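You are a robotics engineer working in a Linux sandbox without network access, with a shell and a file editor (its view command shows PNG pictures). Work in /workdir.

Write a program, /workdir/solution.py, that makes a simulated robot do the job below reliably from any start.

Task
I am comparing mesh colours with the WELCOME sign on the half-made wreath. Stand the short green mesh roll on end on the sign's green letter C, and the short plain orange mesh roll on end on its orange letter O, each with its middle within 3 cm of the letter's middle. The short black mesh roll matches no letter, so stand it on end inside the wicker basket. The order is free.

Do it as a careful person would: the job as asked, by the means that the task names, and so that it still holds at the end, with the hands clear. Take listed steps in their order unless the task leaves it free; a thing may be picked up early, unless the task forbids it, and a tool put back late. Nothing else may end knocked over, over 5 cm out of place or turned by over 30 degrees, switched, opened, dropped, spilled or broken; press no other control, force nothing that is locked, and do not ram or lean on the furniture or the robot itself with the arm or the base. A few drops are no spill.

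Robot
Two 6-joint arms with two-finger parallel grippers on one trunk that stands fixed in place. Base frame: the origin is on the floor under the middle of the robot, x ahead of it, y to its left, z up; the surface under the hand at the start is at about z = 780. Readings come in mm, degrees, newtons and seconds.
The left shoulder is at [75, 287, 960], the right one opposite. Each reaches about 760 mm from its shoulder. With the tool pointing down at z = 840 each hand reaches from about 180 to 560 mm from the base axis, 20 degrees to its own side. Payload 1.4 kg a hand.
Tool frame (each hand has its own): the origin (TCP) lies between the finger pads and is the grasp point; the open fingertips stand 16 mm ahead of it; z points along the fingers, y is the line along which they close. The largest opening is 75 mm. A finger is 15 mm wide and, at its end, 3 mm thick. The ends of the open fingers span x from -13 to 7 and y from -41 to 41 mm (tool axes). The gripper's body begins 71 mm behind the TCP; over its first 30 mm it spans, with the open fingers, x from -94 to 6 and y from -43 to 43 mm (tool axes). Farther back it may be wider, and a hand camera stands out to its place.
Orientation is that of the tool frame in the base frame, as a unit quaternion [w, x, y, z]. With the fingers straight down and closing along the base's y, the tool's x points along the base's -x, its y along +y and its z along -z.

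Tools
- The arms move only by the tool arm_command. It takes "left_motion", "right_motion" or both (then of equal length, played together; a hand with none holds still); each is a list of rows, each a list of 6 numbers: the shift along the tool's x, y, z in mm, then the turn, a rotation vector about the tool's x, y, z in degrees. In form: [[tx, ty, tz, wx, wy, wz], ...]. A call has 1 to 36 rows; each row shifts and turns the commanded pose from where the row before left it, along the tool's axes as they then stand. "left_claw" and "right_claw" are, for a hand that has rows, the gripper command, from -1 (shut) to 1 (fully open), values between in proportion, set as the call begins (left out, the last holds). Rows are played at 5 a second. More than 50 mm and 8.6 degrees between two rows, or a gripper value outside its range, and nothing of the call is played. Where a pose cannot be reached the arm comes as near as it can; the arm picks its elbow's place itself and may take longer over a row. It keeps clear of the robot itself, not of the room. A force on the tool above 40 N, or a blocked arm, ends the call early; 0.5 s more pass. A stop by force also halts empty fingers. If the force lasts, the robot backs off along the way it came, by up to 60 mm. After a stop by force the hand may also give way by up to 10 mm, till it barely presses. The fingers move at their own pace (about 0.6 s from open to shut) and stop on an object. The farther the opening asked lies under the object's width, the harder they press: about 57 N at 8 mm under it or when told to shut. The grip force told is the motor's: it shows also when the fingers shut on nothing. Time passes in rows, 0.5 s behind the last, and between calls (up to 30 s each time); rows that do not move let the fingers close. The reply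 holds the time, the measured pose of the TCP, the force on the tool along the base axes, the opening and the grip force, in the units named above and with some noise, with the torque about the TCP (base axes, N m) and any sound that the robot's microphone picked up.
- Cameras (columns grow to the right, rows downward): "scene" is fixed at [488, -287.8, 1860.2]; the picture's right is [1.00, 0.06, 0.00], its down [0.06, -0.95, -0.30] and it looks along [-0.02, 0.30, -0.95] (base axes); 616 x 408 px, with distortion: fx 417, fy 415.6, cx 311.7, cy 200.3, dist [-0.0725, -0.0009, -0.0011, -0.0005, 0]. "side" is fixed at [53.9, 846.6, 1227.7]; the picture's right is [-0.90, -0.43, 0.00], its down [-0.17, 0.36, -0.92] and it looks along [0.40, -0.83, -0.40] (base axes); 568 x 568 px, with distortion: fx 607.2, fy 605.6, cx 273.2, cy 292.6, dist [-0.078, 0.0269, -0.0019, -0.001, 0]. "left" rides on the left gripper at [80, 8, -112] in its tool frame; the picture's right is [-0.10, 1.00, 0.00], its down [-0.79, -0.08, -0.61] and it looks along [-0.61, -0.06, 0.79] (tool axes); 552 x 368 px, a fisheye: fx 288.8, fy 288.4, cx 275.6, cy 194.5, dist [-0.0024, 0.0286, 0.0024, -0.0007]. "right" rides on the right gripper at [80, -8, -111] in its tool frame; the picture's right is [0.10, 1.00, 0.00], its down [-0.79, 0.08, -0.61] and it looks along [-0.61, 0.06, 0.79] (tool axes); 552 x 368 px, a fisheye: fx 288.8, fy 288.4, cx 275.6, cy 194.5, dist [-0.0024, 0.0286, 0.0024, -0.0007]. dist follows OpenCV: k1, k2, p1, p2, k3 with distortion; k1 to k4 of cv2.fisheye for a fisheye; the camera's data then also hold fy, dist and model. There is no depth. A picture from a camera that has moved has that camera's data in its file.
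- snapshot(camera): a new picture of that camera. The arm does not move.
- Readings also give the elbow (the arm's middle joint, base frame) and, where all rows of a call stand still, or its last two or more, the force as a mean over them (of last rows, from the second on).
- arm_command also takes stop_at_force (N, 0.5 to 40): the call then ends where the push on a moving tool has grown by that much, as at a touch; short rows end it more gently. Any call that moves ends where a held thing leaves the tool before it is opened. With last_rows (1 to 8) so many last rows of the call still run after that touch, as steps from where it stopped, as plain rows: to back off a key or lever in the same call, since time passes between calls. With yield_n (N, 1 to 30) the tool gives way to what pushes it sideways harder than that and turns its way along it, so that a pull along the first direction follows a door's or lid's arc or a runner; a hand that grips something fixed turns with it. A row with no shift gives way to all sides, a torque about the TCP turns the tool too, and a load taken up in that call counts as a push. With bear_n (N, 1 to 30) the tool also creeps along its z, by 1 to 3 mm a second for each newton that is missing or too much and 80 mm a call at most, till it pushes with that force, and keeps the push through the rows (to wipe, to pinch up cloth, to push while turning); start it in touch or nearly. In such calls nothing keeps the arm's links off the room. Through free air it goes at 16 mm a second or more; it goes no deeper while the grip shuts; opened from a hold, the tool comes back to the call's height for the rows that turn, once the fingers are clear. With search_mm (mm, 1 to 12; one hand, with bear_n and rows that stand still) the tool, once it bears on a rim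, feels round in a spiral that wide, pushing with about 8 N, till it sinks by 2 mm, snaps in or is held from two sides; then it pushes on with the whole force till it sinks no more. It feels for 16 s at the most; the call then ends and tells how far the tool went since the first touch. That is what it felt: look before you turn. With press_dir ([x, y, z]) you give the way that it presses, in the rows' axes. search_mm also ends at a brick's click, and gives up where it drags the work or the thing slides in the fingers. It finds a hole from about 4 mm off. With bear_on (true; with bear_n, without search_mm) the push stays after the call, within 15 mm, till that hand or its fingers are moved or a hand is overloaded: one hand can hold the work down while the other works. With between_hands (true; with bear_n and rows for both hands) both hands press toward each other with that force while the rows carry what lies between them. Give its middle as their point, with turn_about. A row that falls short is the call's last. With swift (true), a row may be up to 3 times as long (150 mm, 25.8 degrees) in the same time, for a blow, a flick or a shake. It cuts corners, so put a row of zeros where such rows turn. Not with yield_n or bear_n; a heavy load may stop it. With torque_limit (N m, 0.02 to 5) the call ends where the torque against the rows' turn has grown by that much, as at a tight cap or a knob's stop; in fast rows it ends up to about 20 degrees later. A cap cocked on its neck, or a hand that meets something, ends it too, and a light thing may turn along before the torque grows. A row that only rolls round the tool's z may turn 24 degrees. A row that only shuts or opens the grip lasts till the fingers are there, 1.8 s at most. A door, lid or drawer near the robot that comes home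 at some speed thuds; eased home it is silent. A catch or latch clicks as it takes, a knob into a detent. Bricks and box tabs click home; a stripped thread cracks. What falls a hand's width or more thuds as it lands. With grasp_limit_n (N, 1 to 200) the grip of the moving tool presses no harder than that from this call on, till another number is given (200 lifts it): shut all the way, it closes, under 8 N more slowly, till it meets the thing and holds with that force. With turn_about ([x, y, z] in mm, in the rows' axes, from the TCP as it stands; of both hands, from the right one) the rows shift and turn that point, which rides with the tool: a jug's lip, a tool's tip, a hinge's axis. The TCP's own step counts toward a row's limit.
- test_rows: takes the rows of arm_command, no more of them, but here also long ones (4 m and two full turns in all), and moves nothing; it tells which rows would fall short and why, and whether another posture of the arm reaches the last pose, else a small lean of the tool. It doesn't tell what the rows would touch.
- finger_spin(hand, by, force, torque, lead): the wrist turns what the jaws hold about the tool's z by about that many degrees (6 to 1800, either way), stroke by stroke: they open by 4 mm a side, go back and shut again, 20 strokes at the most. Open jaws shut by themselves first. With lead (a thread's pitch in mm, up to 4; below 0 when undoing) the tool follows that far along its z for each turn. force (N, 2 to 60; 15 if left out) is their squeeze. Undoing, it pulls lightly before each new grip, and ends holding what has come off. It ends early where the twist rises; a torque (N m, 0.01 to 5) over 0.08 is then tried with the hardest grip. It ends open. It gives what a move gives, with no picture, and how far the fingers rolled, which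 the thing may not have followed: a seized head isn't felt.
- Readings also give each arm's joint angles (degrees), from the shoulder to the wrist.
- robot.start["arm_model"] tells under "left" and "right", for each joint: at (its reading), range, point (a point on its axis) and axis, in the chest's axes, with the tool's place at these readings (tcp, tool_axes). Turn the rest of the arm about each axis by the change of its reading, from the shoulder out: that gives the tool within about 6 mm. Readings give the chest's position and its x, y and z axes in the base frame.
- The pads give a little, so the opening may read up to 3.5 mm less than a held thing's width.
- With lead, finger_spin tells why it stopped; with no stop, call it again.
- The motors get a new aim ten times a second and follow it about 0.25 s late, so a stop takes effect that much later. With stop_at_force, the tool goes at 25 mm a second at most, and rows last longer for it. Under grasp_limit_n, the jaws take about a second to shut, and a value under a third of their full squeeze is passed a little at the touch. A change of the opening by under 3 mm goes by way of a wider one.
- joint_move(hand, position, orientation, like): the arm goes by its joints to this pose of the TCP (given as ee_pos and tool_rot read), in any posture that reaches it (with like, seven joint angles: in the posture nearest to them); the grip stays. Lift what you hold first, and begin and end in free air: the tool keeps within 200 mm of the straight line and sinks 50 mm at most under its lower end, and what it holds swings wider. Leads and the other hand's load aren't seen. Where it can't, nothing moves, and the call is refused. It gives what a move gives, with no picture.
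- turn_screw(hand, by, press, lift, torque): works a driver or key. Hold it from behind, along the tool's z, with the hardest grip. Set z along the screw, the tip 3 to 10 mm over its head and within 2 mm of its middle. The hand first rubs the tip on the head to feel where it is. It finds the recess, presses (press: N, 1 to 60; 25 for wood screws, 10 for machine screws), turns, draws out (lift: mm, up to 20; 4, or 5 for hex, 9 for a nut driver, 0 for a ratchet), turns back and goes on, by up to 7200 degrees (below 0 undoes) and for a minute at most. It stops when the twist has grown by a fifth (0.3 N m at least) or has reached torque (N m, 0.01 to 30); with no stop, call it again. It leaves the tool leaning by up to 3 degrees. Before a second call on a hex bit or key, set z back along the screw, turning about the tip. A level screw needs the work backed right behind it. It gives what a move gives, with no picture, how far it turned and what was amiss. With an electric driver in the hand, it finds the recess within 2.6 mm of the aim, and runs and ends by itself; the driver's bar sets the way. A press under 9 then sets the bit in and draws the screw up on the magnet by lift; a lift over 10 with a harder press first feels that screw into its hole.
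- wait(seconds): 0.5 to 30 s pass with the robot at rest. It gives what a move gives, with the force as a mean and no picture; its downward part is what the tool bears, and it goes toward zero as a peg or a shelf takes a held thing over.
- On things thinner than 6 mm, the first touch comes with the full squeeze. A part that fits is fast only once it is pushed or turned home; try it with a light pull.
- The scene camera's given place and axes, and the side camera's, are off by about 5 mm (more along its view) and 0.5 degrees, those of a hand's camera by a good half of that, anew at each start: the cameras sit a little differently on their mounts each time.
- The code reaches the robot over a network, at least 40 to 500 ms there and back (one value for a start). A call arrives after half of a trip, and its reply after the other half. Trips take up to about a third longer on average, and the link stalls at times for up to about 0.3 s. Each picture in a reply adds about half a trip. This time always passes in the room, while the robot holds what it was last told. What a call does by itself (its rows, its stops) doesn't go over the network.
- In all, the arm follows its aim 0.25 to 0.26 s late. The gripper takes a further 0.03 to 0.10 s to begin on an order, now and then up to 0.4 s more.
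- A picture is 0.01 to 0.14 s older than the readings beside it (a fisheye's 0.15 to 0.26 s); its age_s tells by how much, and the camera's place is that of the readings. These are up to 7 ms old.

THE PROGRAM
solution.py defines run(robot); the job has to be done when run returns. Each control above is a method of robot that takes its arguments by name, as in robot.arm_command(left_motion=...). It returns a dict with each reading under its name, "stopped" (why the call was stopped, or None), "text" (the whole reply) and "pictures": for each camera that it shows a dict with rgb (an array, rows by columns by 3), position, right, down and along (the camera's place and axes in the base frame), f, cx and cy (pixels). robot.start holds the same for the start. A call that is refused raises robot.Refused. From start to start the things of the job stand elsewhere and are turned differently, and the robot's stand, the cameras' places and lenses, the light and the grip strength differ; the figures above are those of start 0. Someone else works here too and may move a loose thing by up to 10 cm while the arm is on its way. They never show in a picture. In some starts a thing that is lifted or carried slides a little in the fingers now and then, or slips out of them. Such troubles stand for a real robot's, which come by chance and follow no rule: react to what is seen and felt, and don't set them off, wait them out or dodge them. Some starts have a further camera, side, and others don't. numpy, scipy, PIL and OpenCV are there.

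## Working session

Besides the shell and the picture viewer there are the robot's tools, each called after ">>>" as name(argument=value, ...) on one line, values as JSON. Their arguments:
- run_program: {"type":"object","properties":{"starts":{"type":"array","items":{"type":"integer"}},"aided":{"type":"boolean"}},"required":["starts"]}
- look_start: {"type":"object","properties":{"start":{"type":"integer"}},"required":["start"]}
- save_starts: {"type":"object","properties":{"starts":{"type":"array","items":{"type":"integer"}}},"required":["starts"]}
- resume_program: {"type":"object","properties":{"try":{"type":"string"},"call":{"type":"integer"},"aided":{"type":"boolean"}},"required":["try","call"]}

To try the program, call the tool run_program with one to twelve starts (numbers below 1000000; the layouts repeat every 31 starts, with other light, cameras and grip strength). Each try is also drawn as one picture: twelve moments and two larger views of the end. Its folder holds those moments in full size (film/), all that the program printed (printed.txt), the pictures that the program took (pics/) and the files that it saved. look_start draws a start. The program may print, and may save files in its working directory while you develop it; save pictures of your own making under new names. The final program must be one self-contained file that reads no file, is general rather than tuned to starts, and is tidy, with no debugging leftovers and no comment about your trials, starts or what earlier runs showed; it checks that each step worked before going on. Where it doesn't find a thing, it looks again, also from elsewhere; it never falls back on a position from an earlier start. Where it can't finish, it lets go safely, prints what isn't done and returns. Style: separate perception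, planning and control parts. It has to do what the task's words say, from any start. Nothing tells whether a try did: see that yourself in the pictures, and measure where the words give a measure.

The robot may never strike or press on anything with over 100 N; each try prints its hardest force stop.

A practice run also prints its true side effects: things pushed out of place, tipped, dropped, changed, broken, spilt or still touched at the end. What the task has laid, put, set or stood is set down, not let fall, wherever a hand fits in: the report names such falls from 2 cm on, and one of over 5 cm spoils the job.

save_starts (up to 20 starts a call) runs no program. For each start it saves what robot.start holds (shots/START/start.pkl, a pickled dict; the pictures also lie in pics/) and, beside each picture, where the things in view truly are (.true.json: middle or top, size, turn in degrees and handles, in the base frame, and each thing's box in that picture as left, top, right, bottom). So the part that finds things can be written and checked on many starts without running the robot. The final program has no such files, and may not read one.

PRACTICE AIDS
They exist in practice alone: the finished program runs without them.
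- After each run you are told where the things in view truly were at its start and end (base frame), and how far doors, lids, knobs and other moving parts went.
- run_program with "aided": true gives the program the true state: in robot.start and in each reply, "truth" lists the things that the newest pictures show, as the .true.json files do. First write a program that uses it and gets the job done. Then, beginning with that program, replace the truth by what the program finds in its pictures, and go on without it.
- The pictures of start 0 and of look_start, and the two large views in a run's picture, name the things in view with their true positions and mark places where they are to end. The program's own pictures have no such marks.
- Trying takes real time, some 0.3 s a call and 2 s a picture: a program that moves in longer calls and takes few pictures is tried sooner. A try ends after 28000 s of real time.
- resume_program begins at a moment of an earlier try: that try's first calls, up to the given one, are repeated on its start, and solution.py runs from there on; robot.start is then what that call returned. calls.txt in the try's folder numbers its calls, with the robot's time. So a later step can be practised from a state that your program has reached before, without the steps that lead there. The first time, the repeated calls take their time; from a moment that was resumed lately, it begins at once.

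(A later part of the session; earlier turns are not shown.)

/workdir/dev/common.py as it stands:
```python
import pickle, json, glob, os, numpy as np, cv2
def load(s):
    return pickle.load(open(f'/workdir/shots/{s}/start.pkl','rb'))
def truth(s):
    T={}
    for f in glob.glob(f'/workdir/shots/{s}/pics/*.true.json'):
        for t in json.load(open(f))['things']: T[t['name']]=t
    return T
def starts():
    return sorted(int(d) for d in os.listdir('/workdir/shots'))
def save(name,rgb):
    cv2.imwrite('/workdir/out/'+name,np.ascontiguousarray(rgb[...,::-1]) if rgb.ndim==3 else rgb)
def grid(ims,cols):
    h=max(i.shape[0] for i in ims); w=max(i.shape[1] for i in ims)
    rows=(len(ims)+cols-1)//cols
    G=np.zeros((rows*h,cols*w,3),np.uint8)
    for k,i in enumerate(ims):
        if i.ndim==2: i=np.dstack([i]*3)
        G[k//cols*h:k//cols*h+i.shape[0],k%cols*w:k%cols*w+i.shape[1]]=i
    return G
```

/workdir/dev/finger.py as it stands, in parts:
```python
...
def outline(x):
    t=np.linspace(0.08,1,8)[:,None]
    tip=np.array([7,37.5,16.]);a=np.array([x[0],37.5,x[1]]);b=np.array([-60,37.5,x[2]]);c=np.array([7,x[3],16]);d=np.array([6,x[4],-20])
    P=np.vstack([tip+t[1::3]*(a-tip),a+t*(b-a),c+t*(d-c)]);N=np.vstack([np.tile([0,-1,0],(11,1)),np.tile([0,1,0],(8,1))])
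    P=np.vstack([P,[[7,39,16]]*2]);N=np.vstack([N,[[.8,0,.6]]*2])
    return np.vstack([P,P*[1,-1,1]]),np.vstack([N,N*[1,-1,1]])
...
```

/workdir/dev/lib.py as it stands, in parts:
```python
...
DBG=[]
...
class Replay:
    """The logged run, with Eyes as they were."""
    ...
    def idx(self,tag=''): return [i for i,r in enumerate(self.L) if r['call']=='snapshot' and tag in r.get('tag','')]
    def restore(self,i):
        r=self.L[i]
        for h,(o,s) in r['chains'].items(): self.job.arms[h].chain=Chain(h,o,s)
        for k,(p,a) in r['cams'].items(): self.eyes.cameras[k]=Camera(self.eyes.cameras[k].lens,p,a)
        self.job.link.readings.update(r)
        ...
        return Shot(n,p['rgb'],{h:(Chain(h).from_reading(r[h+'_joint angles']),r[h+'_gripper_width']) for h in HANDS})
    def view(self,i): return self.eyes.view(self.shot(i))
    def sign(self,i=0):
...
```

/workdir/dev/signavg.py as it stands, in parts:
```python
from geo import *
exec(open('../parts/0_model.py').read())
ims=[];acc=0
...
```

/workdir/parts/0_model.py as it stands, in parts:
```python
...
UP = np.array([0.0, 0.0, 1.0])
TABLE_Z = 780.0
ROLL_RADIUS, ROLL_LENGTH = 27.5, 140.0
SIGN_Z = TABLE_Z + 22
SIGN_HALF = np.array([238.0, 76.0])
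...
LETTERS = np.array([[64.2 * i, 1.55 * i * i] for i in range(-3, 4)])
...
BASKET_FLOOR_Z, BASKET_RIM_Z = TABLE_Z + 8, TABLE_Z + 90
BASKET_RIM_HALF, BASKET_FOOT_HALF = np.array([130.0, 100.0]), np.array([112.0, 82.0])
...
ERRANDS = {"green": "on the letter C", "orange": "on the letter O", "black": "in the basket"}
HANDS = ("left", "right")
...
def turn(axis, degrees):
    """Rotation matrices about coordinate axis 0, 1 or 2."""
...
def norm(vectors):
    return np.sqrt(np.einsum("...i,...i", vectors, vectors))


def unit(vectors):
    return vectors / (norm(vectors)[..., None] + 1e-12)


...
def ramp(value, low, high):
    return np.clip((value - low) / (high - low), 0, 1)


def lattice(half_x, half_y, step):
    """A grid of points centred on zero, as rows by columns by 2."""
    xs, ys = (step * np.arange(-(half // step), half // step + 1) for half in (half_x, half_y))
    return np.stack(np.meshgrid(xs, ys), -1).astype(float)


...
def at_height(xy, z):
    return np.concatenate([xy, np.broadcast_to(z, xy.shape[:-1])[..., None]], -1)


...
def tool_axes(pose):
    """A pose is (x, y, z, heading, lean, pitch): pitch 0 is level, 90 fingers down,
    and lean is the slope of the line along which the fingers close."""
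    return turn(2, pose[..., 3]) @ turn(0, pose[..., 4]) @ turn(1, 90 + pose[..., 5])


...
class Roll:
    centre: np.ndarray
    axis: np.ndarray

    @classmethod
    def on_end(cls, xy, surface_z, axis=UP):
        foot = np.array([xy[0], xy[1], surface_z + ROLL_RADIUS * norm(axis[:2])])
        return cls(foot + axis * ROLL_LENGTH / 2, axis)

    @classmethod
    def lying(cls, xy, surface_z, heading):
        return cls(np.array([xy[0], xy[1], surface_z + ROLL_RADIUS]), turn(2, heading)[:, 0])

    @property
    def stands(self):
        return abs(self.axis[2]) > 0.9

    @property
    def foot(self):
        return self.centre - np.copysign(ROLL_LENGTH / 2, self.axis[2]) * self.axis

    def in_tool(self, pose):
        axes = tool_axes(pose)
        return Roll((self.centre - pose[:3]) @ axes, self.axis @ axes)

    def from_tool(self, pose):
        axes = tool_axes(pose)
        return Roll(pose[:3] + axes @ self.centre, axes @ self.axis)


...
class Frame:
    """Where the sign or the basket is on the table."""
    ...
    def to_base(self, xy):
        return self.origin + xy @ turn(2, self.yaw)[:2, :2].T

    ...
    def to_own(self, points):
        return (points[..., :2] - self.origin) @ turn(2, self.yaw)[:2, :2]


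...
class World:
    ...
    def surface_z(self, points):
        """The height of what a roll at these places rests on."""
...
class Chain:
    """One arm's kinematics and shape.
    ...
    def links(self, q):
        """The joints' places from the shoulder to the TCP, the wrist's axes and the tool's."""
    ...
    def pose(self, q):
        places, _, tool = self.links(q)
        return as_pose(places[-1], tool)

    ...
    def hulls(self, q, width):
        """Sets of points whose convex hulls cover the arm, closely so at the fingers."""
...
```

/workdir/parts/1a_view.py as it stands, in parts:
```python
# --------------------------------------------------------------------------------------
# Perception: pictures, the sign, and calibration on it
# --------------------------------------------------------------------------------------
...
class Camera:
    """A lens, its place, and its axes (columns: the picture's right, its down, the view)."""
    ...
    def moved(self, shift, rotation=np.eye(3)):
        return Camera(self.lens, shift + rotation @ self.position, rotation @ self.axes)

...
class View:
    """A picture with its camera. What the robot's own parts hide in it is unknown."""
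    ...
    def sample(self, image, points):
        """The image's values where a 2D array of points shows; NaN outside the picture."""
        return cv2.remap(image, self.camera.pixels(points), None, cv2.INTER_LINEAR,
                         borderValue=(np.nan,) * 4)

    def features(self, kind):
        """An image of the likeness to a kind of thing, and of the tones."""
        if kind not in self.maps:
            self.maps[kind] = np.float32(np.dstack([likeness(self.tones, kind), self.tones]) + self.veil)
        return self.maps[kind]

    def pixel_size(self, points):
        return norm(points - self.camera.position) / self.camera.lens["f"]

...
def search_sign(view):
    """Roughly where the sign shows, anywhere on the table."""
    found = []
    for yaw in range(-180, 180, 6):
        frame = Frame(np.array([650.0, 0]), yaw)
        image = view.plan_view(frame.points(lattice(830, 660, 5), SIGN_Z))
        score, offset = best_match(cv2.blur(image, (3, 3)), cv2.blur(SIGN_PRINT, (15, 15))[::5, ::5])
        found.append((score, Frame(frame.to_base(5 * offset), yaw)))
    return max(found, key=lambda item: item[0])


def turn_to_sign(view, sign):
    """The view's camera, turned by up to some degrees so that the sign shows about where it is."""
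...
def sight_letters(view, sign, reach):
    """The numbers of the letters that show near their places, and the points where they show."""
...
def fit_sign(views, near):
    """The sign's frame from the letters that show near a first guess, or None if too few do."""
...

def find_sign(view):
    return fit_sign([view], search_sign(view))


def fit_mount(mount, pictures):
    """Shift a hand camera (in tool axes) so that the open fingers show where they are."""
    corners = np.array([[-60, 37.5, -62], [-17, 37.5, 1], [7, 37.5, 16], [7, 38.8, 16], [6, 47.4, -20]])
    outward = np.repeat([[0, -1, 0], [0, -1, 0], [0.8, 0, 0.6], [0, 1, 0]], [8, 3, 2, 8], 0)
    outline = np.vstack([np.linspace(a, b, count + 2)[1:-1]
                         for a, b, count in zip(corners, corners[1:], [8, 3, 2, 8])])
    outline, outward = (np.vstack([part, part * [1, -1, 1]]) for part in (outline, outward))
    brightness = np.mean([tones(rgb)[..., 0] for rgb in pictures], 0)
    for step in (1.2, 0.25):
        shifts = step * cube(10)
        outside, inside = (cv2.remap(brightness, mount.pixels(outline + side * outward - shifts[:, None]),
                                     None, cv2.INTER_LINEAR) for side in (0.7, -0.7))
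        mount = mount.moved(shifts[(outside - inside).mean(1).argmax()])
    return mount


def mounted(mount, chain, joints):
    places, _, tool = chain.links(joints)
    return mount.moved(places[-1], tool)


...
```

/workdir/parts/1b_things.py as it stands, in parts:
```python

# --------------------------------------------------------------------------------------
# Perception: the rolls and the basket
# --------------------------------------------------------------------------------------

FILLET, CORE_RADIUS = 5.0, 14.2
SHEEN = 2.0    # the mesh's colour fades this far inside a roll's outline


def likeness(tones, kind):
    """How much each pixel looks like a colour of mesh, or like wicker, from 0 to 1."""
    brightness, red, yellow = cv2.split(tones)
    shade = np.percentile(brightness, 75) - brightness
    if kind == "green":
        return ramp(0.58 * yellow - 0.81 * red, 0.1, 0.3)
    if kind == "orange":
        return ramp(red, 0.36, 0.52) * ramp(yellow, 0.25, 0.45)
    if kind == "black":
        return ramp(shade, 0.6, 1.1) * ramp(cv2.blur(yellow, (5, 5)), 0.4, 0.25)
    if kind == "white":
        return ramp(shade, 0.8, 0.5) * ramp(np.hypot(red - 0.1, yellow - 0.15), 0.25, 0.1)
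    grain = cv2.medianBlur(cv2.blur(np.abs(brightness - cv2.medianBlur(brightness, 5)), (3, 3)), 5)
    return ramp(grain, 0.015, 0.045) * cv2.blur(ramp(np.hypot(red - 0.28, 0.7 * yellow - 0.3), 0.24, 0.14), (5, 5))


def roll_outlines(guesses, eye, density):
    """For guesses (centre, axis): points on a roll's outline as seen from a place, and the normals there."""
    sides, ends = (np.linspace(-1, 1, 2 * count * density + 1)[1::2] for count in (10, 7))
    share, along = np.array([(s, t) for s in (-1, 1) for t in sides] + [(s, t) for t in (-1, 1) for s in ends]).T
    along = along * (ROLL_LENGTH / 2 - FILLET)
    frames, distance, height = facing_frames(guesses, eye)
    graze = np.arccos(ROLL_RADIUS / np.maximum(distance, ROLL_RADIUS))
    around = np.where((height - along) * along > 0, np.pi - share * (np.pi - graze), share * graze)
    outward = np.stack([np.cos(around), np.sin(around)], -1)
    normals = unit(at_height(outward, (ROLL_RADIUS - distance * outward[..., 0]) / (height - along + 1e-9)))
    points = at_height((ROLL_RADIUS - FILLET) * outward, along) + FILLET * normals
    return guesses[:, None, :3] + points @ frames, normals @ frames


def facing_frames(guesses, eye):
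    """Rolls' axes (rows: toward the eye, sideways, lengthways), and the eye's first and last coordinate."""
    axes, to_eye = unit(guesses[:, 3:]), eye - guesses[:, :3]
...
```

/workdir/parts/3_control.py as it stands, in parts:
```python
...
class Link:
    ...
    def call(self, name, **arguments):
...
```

```bash
cd /workdir && cp -r parts /tmp/parts_old && python3 - <<'E'
p='parts/1a_view.py';s=open(p).read()
a=s.index("def find_sign(view)");b=s.index("def fit_mount")
s=s[:a]+s[b:]
mount=s[s.index("def fit_mount"):s.index("def mounted")]
s=s[:s.index("def fit_mount")].rstrip()+"\n"
s=s.replace("# Perception: pictures, the sign, and calibration on it","# Perception: pictures and the sign")
s=s.replace('"""Roughly where the sign shows, anywhere on the table."""','"""The best match of the sign anywhere on the table: its score and its rough frame."""')
open(p,'w').write(s)
open('parts/1c_eyes.py','w').write('''

# --------------------------------------------------------------------------------------
# Perception: the cameras together, calibrated on the sign
# --------------------------------------------------------------------------------------

@dataclass
class Shot:
    """A picture, with each arm's joint angles and opening when it was taken."""
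    name: str
    rgb: np.ndarray
    postures: dict


@dataclass
class Rig:
    """The arms' kinematics and the cameras: the hands' in tool axes, fixed ones in the base frame."""
    chains: dict
    cameras: dict

    def camera(self, shot):
        if shot.name not in HANDS:
            return self.cameras[shot.name]
        places, _, tool = self.chains[shot.name].links(shot.postures[shot.name][0])
        return self.cameras[shot.name].moved(places[-1], tool)

    def view(self, shot):
        return View(shot.rgb, self.camera(shot), [hull for hand, posture in shot.postures.items()
                                                  for hull in self.chains[hand].hulls(*posture)])

    def corrected(self, errors):
        """The rig with errors, nine for each camera or its arm, given in units of their usual size."""
        rig = Rig({}, dict(self.cameras))
        for (name, camera), error in zip(self.cameras.items(), errors.reshape(-1, 9)):
            if name in HANDS:
                rig.chains[name] = Chain(name, error[3:] * [0.6, 0.25, 0.25, 2.5, 2, 2], error[:3] * [8, 8, 4])
            else:
                rotation = Rotation.from_rotvec(0.5 * error[3:6], degrees=True).as_matrix()
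                rig.cameras[name] = Camera(camera.lens, camera.position + 7 * error[:3], rotation @ camera.axes)
        return rig


'''+mount+'''def fit_rig(given, sign, sightings):
    """The rig and the sign's frame that best explain sightings (shot, letters, rays to them)."""

    def misfits(x):
        rig, frame = given.corrected(x[3:]), Frame(x[:2], x[2])
        misses = [rig.camera(shot).rays(frame.points(letters, SIGN_Z)) - rays for shot, letters, rays in sightings]
        return np.append(np.arcsinh(np.degrees(np.vstack(misses)) / 0.4), x[3:])

    start = np.append([*sign.origin, sign.yaw], np.zeros(9 * len(given.cameras)))
    x = least_squares(misfits, start, x_scale="jac", ftol=1e-4).x
    return given.corrected(x[3:]), Frame(x[:2], x[2])


def calibrate(given, sign, shots):
    """The true rig and sign from pictures of the sign and a rough guess at it, or None."""
    rig = given = replace(given, cameras={
        name: fit_mount(camera, [shot.rgb for shot in shots if shot.name == name]) if name in HANDS else camera
        for name, camera in given.cameras.items()})
    for rough in (True, True, False, False):
        sightings, agreeing = [], []
        for shot in shots:
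            view = rig.view(shot)
            if rough:
                view.camera = turn_to_sign(view, sign)
            numbers, points = sight_letters(view, sign, 20)
            if len(numbers) >= 3:
                rays, due = view.camera.rays(points), view.camera.rays(sign.points(LETTERS[numbers], SIGN_Z))
                sightings.append((shot, LETTERS[numbers], rays))
                agreeing += [shot.name] * int(np.degrees(np.median(norm(rays - due))) < 0.7)
        if not sightings:
            return None
        rig, sign = fit_rig(given, sign, sightings)
    return (rig, sign) if all(agreeing.count(hand) >= 3 for hand in HANDS) else None


class Eyes:
    """Takes pictures and keeps the picture of the world up to date."""

    def __init__(self, link, arms):
        self.link, self.arms = link, arms
        cameras = {name: Camera.of(picture) for name, picture in link.readings["pictures"].items()}
        for hand in HANDS:
            back = Rotation.from_quat(np.roll(link.readings[f"{hand}_tool_rot"], -1)).as_matrix().T
            cameras[hand] = cameras[hand].moved(-back @ link.readings[f"{hand}_ee_pos"], back)
        self.rig = Rig({hand: arm.chain for hand, arm in arms.items()}, cameras)
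        self.first_shots = [self.shot(name, link.readings) for name in cameras]

    def shot(self, name, reply):
        return Shot(name, reply["pictures"][name]["rgb"],
                    {hand: (arm.joints, arm.width) for hand, arm in self.arms.items()})

    def shoot(self, *names):
        """New pictures of these cameras, or of all, once the arms have come to rest."""
        self.link.call("wait", seconds=0.5)
        return [self.shot(name, self.link.call("snapshot", camera=name)) for name in names or self.rig.cameras]

    def spot_sign(self, shots):
        score, sign = max((search_sign(self.rig.view(shot)) for shot in shots), key=lambda found: found[0])
        return sign if score > 0.45 else None

    def survey(self, world, shots):
        """Search the whole table, and tell which of the job's things did not show."""
        views = [self.rig.view(shot) for shot in shots]
        seen = {"sign": self.follow_sign(world, shots, views), "basket": follow_basket(world, views, np.inf)}
        for colour in (*ERRANDS, "white"):
            seen[colour] = follow_roll(world, views, colour, np.inf)
        return [name for name, shows in seen.items() if not shows and name != "white"]

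    def glance(self, world):
        """Follow what has been moved a little. What the arm hides is taken to be where it was."""
        shots = self.shoot()
        views = [self.rig.view(shot) for shot in shots]
        self.follow_sign(world, shots, views)
        follow_basket(world, views, 130)
        for colour in world.rolls:
            follow_roll(world, views, colour, 130)

    def follow_sign(self, world, shots, views):
        sign = fit_sign(views, world.sign)
        if sign is None and (rough := self.spot_sign(shots)) is not None:
            sign = fit_sign(views, rough)
        if sign is not None and norm(sign.to_base(LETTERS[2:6]) - world.sign.to_base(LETTERS[2:6])).max() > 8:
            world.sign = sign
        return sign is not None

    def close_up(self, arm, colour, expected, spread):
        """The roll as a hand's camera sees it from close by, or None if it is not about there."""
        return fit_roll(self.rig.view(*self.shoot(arm.hand)), colour, expected, spread)
''')
open('parts/1b_things.py','w').write('''

# --------------------------------------------------------------------------------------
# Perception: the rolls and the basket. A guess is a row of numbers: centre and axis for
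# a roll; x, y and yaw for the basket. Slack is how far off a guess may be and still count.
# --------------------------------------------------------------------------------------

FILLET, CORE_RADIUS = 5.0, 14.2
SHEEN = 2.0         # the mesh's colour fades this far inside a roll's outline
LABEL_REACH = 53.0  # the label lies within this distance of a roll's centre


def likeness(picture_tones, kind):
    """How much each pixel looks like a colour of mesh, or like wicker, from 0 to 1."""
    brightness, red, yellow = cv2.split(picture_tones)
    shade = np.percentile(brightness, 75) - brightness
    if kind == "green":
        return ramp(0.58 * yellow - 0.81 * red, 0.1, 0.3)
    if kind == "orange":
        return ramp(red, 0.36, 0.52) * ramp(yellow, 0.25, 0.45)
    if kind == "black":
        return ramp(shade, 0.6, 1.1) * ramp(cv2.blur(yellow, (5, 5)), 0.4, 0.25)
    if kind == "white":
        return ramp(shade, 0.8, 0.5) * ramp(np.hypot(red - 0.1, yellow - 0.15), 0.25, 0.1)
    grain = cv2.medianBlur(cv2.blur(np.abs(brightness - cv2.medianBlur(brightness, 5)), (3, 3)), 5)
    straw = ramp(np.hypot(red - 0.28, 0.7 * yellow - 0.3), 0.24, 0.14)
    return ramp(grain, 0.015, 0.045) * cv2.blur(straw, (5, 5))


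def climb(evidence, start, spread, slacks):
    """The guess near a start with the most evidence, and that evidence.

    Samples ever closer round the best guesses. Each row of the spread is a usual error of the start.
    """
    random = np.random.default_rng(0)
    best = 1.3 * random.normal(size=(400, len(spread)))
    for slack in slacks:
        steps = random.multivariate_normal(best.mean(0), 1.4 * np.cov(best.T), 400)
        scores = evidence(start + steps @ spread, slack) - 0.004 * norm(steps) ** 2
        best = steps[np.argsort(scores)[-40:]]
    found = start + best.mean(0) @ spread
    return found, evidence(found[None], slacks[-1])[0]


def locate(evidence, guesses, known, spread_at, slacks, enough):
    """The guess that the evidence points to, or None. A known place stands unless another is clearly better."""
    scores = np.concatenate([evidence(part, slacks[0]) for part in np.array_split(guesses, len(guesses) // 2000 + 1)])
    found = []
    for _ in range(4):
        start = guesses[scores.argmax()]
        scores[norm(guesses[:, :3] - start[:3]) < 40] = -np.inf
        found.append(climb(evidence, start, spread_at(start), slacks))
    best, score = max(found, key=lambda item: item[1])
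    DBG.append(found)
    if known is not None:
        near, near_score = climb(evidence, known, spread_at(known) / 2, slacks)
        DBG[-1] = found + [(near, near_score)]
        if near_score > max(enough / 3, (score - enough / 2) / 1.5) and norm(near[:2] - known[:2]) < 12:
            return known
    return best if score > enough else None


def places_to_search(step, known, radius):
    """A grid of places within the arms' reach, and within a radius of a known one."""
    xy = lattice(380, 900, step).reshape(-1, 2) + [565, 0]
    wanted = np.min([norm(xy - Chain(hand).base[:2]) for hand in HANDS], 0) < 820
    return xy[wanted if known is None or np.isinf(radius) else norm(xy - known[:2]) < radius]


def facing_frames(guesses, eye):
    """Rolls' own axes (rows: toward the eye, sideways, lengthways), and the eye's distance and height in them."""
    axes, to_eye = unit(guesses[:, 3:]), eye - guesses[:, :3]
    side = unit(np.cross(axes, to_eye))
    frames = np.stack([np.cross(side, axes), side, axes], 1)
    own = frames @ to_eye[..., None]
    return frames, own[:, 0], own[:, 2]


def roll_outlines(guesses, eye, density):
    """Points on the outlines of rolls as seen from a place, and the normals there."""
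    sides, ends = (np.linspace(-1, 1, 2 * count * density + 1)[1::2] for count in (10, 7))
    across, along = np.array([(s, t) for s in (-1, 1) for t in sides] + [(s, t) for t in (-1, 1) for s in ends]).T
    along = along * (ROLL_LENGTH / 2 - FILLET)
    frames, distance, height = facing_frames(guesses, eye)
    graze = np.arccos(ROLL_RADIUS / np.maximum(distance, ROLL_RADIUS))
    around = np.where((height - along) * along > 0, np.pi - across * (np.pi - graze), across * graze)
    outward = np.stack([np.cos(around), np.sin(around)], -1)
    normals = unit(at_height(outward, (ROLL_RADIUS - distance * outward[..., 0]) / (height - along + 1e-9)))
    points = at_height((ROLL_RADIUS - FILLET) * outward, along) + FILLET * normals
    return guesses[:, None, :3] + points @ frames, normals @ frames


def end_face(view, image, guesses):
    """How much the nearer end of rolls shows the mesh's colour, and a pale core round a dark hole."""
    frames, distance, height = facing_frames(guesses, view.camera.position)
    circle = turn(2, np.arange(0, 360, 45.0))[:, :2, 0] @ frames[:, :2]
    middle = (guesses[:, :3] + np.copysign(ROLL_LENGTH / 2, height) * frames[:, 2])[:, None]
    hole, core, mesh = (view.sample(image, middle + radius * circle) for radius in (8, CORE_RADIUS, 21))
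    facing = ramp((np.abs(height) - ROLL_LENGTH / 2) / np.hypot(distance, height), 0.15, 0.8)
    return np.nan_to_num(facing * [mesh[..., 0], np.clip(3 * (core - hole)[..., 1], -1, 1)]).mean(-1)


def roll_evidence(views, colour, guesses, slack):
    """How much the views show a roll of this colour at each guess: up to about 1 a view."""
    total = 0
    for view in views:
        image = view.features(colour)
        depth = np.maximum(slack, 1.2 * view.pixel_size(guesses[:, :3]))[:, None, None]
        points, normals = roll_outlines(guesses, view.camera.position, 1)
        inside, outside = (view.sample(image, points + (side - SHEEN) * normals) for side in (-depth, depth))
        step = np.nan_to_num(inside - outside)
        face, core = end_face(view, image, guesses)
        coloured = ramp(np.nan_to_num(inside[..., 0]).mean(1) + face, 0.1, 0.5)
        shape = ramp(norm(step[..., 1:] * [1, 2, 2]), 0.05, 0.35).mean(1) + face + core
        total += step[..., 0].mean(1) + 0.3 * coloured * shape - 0.15 * np.isfinite(inside[..., 0]).mean(1)
    return total


def resting_spread(guess):
    """The usual errors of a guess at a roll that stands or lies."""
    return np.diag([8, 8, 3, 0.02, 0.02, 0] if abs(guess[5]) > 0.9 else [8, 8, 3, 0.15, 0.15, 0.04])


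def held_spread(roll, pose):
    """The same for a held roll, which can slide and pivot between the fingers."""
    closing = tool_axes(pose)[:, 1]
    across = np.cross(closing, roll.axis)
    slides = np.hstack([[8 * roll.axis, 4 * across, 1.5 * closing], np.zeros((3, 3))])
    pivots = [np.cross(pivot, [roll.centre - pose[:3], roll.axis]).ravel() for pivot in (0.08 * closing, 0.02 * across)]
    return np.vstack([slides, pivots])


def follow_roll(world, views, colour, radius):
    """Bring a roll's place up to date, and tell whether it shows."""
    known = world.rolls[colour].guess if colour in world.rolls else None
    xy = places_to_search(10, known, radius)
    if colour not in ERRANDS and np.isinf(radius):    # the wreath's pale flags would pass for it
        xy = xy[(np.abs(world.sign.to_own(xy) - [0, 150]) > SIGN_HALF + [60, 210]).any(1)]
    ways = [(xy, ROLL_LENGTH / 2, UP)]
    if colour in ERRANDS:
        ways += [(places_to_search(18, known, radius), ROLL_RADIUS, turn(2, heading)[:, 0])
                 for heading in np.arange(0, 180, 22.5)]
    guesses = np.vstack([np.hstack([at_height(xy, world.surface_z(xy) + height), np.tile(axis, (len(xy), 1))])
                         for xy, height, axis in ways])
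    found = locate(partial(roll_evidence, views, colour), guesses, known, resting_spread, (9, 7, 5, 4, 4), 0.8)
    if found is not None:
        world.rolls[colour] = Roll.of(found)
    return found is not None


def colour_cover(view, image, guesses, slack):
    """How well outlines enclose a colour, up to 1. It may be missing where the label can be."""
    points, normals = roll_outlines(guesses, view.camera.position, 2)
    depths = slack * np.resize([0.3, 1.0, 0.6, 1.4], points.shape[1])[:, None]
    inside, outside = (view.sample(image, points + (side - SHEEN) * normals)[..., 0] for side in (-depths, depths))
    due = np.where(norm(points - guesses[:, None, :3]) < LABEL_REACH, 0.3, 1)
    fits = 1 - due * (1 - inside) - 1.2 * outside
    return np.nansum(fits, 1) / (np.isfinite(fits).sum(1) + 1)


def snap_to_edges(view, image, guess, spread):
    """Fit a guess to the sharp edges that run close along its outline."""
    offsets, run = np.linspace(-9, 6, 101), 8
    (points,), (normals,) = roll_outlines(guess[None], view.camera.position, run)
    bands = view.sample(image, points[:, None] + offsets[:, None] * normals[:, None])
    bands, points, normals = (part.reshape(-1, run, *part.shape[1:]).mean(1) for part in (bands, points, normals))
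    slope = np.nan_to_num(norm(np.gradient(bands[..., 1:], offsets, axis=1))) * view.pixel_size(points)[:, None]
    inside, outside = (np.nan_to_num([np.interp(offsets + depth, offsets, band) for band in bands[..., 0]])
                       for depth in (-3.6, 0.9))
    inside[norm(points - guess[:3]) < LABEL_REACH] *= 0.2
    edges = (slope == maximum_filter1d(slope, 7)) * ramp(slope, 0.005, 0.14) * (1 - outside)
    levers = np.hstack([normals, ((points - guess[:3]) @ guess[3:])[:, None] * normals])

    def evidence(guesses, slack):
        pulls = (edges[:, None] * np.exp(-((offsets - offsets[:, None]) / slack) ** 2)).max(-1)
        pulls += (inside - outside) / 3
        return np.mean([np.interp((guesses - guess) @ lever, offsets, pull) for lever, pull in zip(levers, pulls)], 0)

    return climb(evidence, guess, spread, (2.5, 2, 1.5, 1.2, 1, 0.8, 0.6, 0.6))[0]


def fit_roll(view, colour, expected, spread):
    """A roll's exact place in a close view, or None if it does not show about where expected."""
    coloured = likeness(view.tones, colour) * np.nan_to_num(view.veil[..., 0] + 1, nan=0.5)
    image = np.float32(np.dstack([coloured, cv2.GaussianBlur(view.tones, (0, 0), 0.7)]))
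    guess, _ = climb(partial(colour_cover, view, image), expected.guess, spread, (10, 8, 6, 5, 4, 3))
    for share in (0.7, 0.4):
        guess = snap_to_edges(view, image, guess, share * spread)
    DBG.append(colour_cover(view, image, guess[None], 4)[0])
    return Roll.of(guess) if colour_cover(view, image, guess[None], 4)[0] > 0.3 else None


def basket_evidence(views, guesses, slack):
    """How much the views show wicker inside the basket's outline and none round it: up to 1 a view."""
    border = lattice(3, 2, 1).reshape(-1, 2) / [3, 2]
    border = border[(np.abs(border) == 1).sum(1) == 1]

    def wicker(view, half, z):
        xy = guesses[:, None, :2] + half * border @ turn(2, -guesses[:, 2])[:, :2, :2]
        return view.sample(view.features("wicker"), at_height(xy, z))[..., 0]

    total = 0
    for view in views:
        inside = (2 * wicker(view, BASKET_RIM_HALF - slack, BASKET_RIM_Z - 5)
                  + wicker(view, BASKET_FOOT_HALF - slack, TABLE_Z)
                  + wicker(view, BASKET_FOOT_HALF / 2, (TABLE_Z + BASKET_RIM_Z) / 2)) / 4
        outside = np.minimum(wicker(view, BASKET_RIM_HALF + slack, BASKET_RIM_Z + slack / 2),
                             wicker(view, BASKET_RIM_HALF + slack, TABLE_Z))
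        total += np.nan_to_num(inside - outside).mean(1)
    return total


def follow_basket(world, views, radius):
    """Bring the basket's place up to date, and tell whether it shows."""
    known = None if world.basket is None else np.append(world.basket.origin, world.basket.yaw)
    guesses = np.vstack([at_height(places_to_search(25, known, radius), yaw) for yaw in range(0, 180, 20)])
    found = locate(partial(basket_evidence, views), guesses, known, lambda _: np.diag([20, 20, 15]),
                   (25, 18, 12, 9, 9), 0.7)
    if found is not None:
        world.basket = Frame(found[:2], found[2])
    return found is not None
''')
p='parts/0_model.py';s=open(p).read()
s=s.replace('''    @classmethod
    def on_end(''','''    @classmethod
    def of(cls, guess):
        return cls(guess[:3], unit(guess[3:]))

    @classmethod
    def on_end(''')
s=s.replace('''    @property
    def stands(''','''    @property
    def guess(self):
        return np.append(self.centre, self.axis)

    @property
    def stands(''')
open(p,'w').write(s)
E
cd dev && python3 - <<'E'
p='lib.py';s=open(p).read()
s=s.replace("self.job.arms[h].chain=Chain(h,o,s)","self.job.arms[h].chain=self.eyes.rig.chains[h]=Chain(h,o,s)").replace("self.eyes.cameras","self.eyes.rig.cameras").replace("self.eyes.view(","self.eyes.rig.view(")
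open(p,'w').write(s)
E
cat > t_cal.py <<'E'
from lib import *
from multiprocessing import Pool
cv2.setNumThreads(1)
def one(d):
    R=Replay(os.path.basename(d));t=time.time()
    shots=[s for s in R.eyes.first_shots if s.name not in HANDS]+[R.shot(i) for i in R.idx('calibrate')]
    g=R.sign();rng=np.random.default_rng(len(d)+ord(d[-1]));n=Frame(g.origin+unit(rng.normal(size=2))*float(sys.argv[1]),g.yaw+rng.uniform(-3.5,3.5))
    r=calibrate(R.eyes.rig,n,shots)
    if r is None: return d[-12:]+' FAILED'
    rig,s=r;old=R.L[R.idx('')[-1]]['chains']
    return '%s %s %.1f %s %.0fs'%(d[-12:],s.origin-g.origin,s.yaw-g.yaw,[np.round(np.r_[rig.chains[h].offsets-old[h][0],rig.chains[h].base-Chain(h).base-old[h][1]-np.r_[s.origin-g.origin,0]],1).tolist() for h in HANDS],time.time()-t)
for l in Pool(2).map(one,[d for d in sorted(glob.glob('/workdir/runs/009*')+glob.glob('/workdir/runs/010*')) if os.path.exists(d+'/log.pkl')]): print(l)
E
OMP_NUM_THREADS=1 python3 t_cal.py 45
```

```text
s/009_start1 [ 0.2  0.1] -0.2 [[0.2, 0.0, -0.0, -0.1, -0.0, 0.1, -2.2, -1.4, 0.1], [-0.1, -0.0, 0.0, 0.1, -0.0, 0.0, 0.6, 1.2, -0.0]] 12s
/009_start22 [ 4.   0.5] -0.2 [[0.0, -0.0, -0.0, 0.0, -0.0, 0.0, 0.2, -0.5, 0.1], [-0.2, 0.0, 0.0, -0.0, -0.0, 0.0, -0.4, 2.4, -0.0]] 12s
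/009_start26 [ 3.9 -1.9] -0.5 [[0.0, 0.0, -0.0, -0.0, -0.0, 0.1, -0.8, -0.4, 0.3], [-0.3, -0.0, 0.0, 0.1, -0.0, 0.0, -0.1, 3.7, -0.2]] 12s
/009_start29 [ 8.3  0. ] -0.0 [[0.1, 0.0, -0.0, -0.0, 0.0, 0.0, -0.2, -0.8, 0.0], [-0.2, 0.0, -0.0, -0.0, -0.0, -0.0, -1.7, 2.2, 0.1]] 12s
/009_start30 [ 2.3  2.2] 0.3 [[0.1, 0.0, 0.0, 0.0, 0.0, -0.0, -1.3, -1.7, -0.0], [0.1, 0.0, -0.0, -0.0, 0.0, -0.0, -0.2, -1.7, 0.1]] 12s
s/009_start4 [-2.2  3.9] 0.3 [[0.2, 0.0, -0.0, -0.1, 0.0, -0.0, -1.5, -2.2, -0.0], [0.3, -0.0, 0.0, 0.1, 0.0, -0.0, 2.7, -3.0, 0.0]] 12s
/010_start62 [ 4.2  0.6] -0.2 [[0.1, 0.0, -0.0, -0.0, -0.0, 0.0, -0.4, -0.6, 0.1], [-0.2, -0.0, -0.0, 0.0, -0.0, 0.0, -0.6, 2.5, -0.0]] 12s
/010_start64 [ 7.4  0. ] -0.1 [[-0.0, 0.0, -0.0, -0.0, -0.0, 0.0, -0.4, 0.4, 0.0], [-0.0, -0.0, 0.0, 0.1, -0.0, 0.0, 0.3, 0.9, -0.0]] 12s
/010_start67 [ 7.5  0.6] -0.4 [[-0.2, 0.0, -0.0, -0.0, -0.0, 0.0, 0.6, 2.7, 0.1], [-0.0, -0.0, 0.0, 0.0, -0.0, 0.1, -0.0, 0.5, -0.1]] 12s
/010_start68 [-3.1  1.3] -0.1 [[-0.0, 0.0, -0.0, -0.0, -0.0, 0.0, -0.1, 0.2, 0.1], [-0.0, -0.0, 0.0, 0.0, -0.0, 0.0, -0.1, 0.7, -0.0]] 13s
/010_start69 [ 7.3 -1. ] -0.2 [[-0.0, 0.0, -0.0, 0.0, -0.0, 0.0, 0.7, 0.2, 0.0], [-0.3, 0.0, -0.0, -0.1, -0.0, -0.0, -2.6, 3.7, 0.1]] 12s
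/010_start70 [ 1.  -1.9] -0.4 [[-0.2, 0.0, -0.0, 0.0, -0.0, 0.0, 1.4, 2.8, 0.1], [-0.2, -0.0, 0.0, -0.0, -0.0, 0.0, -1.1, 2.4, -0.1]] 12s
/010_start71 [ 0.9  4.8] 0.2 [[0.0, -0.0, 0.0, 0.1, 0.0, -0.0, 1.0, -0.6, 0.0], [0.1, 0.0, -0.0, -0.0, 0.0, -0.0, -0.1, -1.8, 0.0]] 13s
/010_start72 [ 6.7 -0.7] -0.0 [[0.1, 0.0, -0.0, -0.1, -0.0, 0.0, -1.3, -0.7, 0.0], [-0.0, -0.0, 0.0, 0.0, -0.0, 0.0, 0.5, 0.1, 0.0]] 12s
/010_start73 [ 5.1  3.7] -0.2 [[-0.0, 0.0, -0.0, 0.0, -0.0, 0.0, 0.1, 0.1, 0.0], [-0.1, 0.0, -0.0, -0.0, -0.0, 0.0, -1.4, 1.5, -0.0]] 11s
/010_start74 [-2.7  2.6] -0.2 [[-0.1, 0.0, -0.0, 0.0, -0.0, 0.0, 0.4, 0.7, 0.1], [-0.2, -0.0, 0.0, 0.0, -0.0, 0.0, -0.9, 2.2, -0.0]] 12s
/010_start75 [ 7.7  1.4] -0.1 [[-0.0, -0.0, 0.0, 0.1, 0.0, -0.0, 1.1, -0.2, 0.0], [-0.2, 0.0, -0.0, -0.0, -0.0, -0.0, -1.7, 2.4, 0.0]] 12s
```

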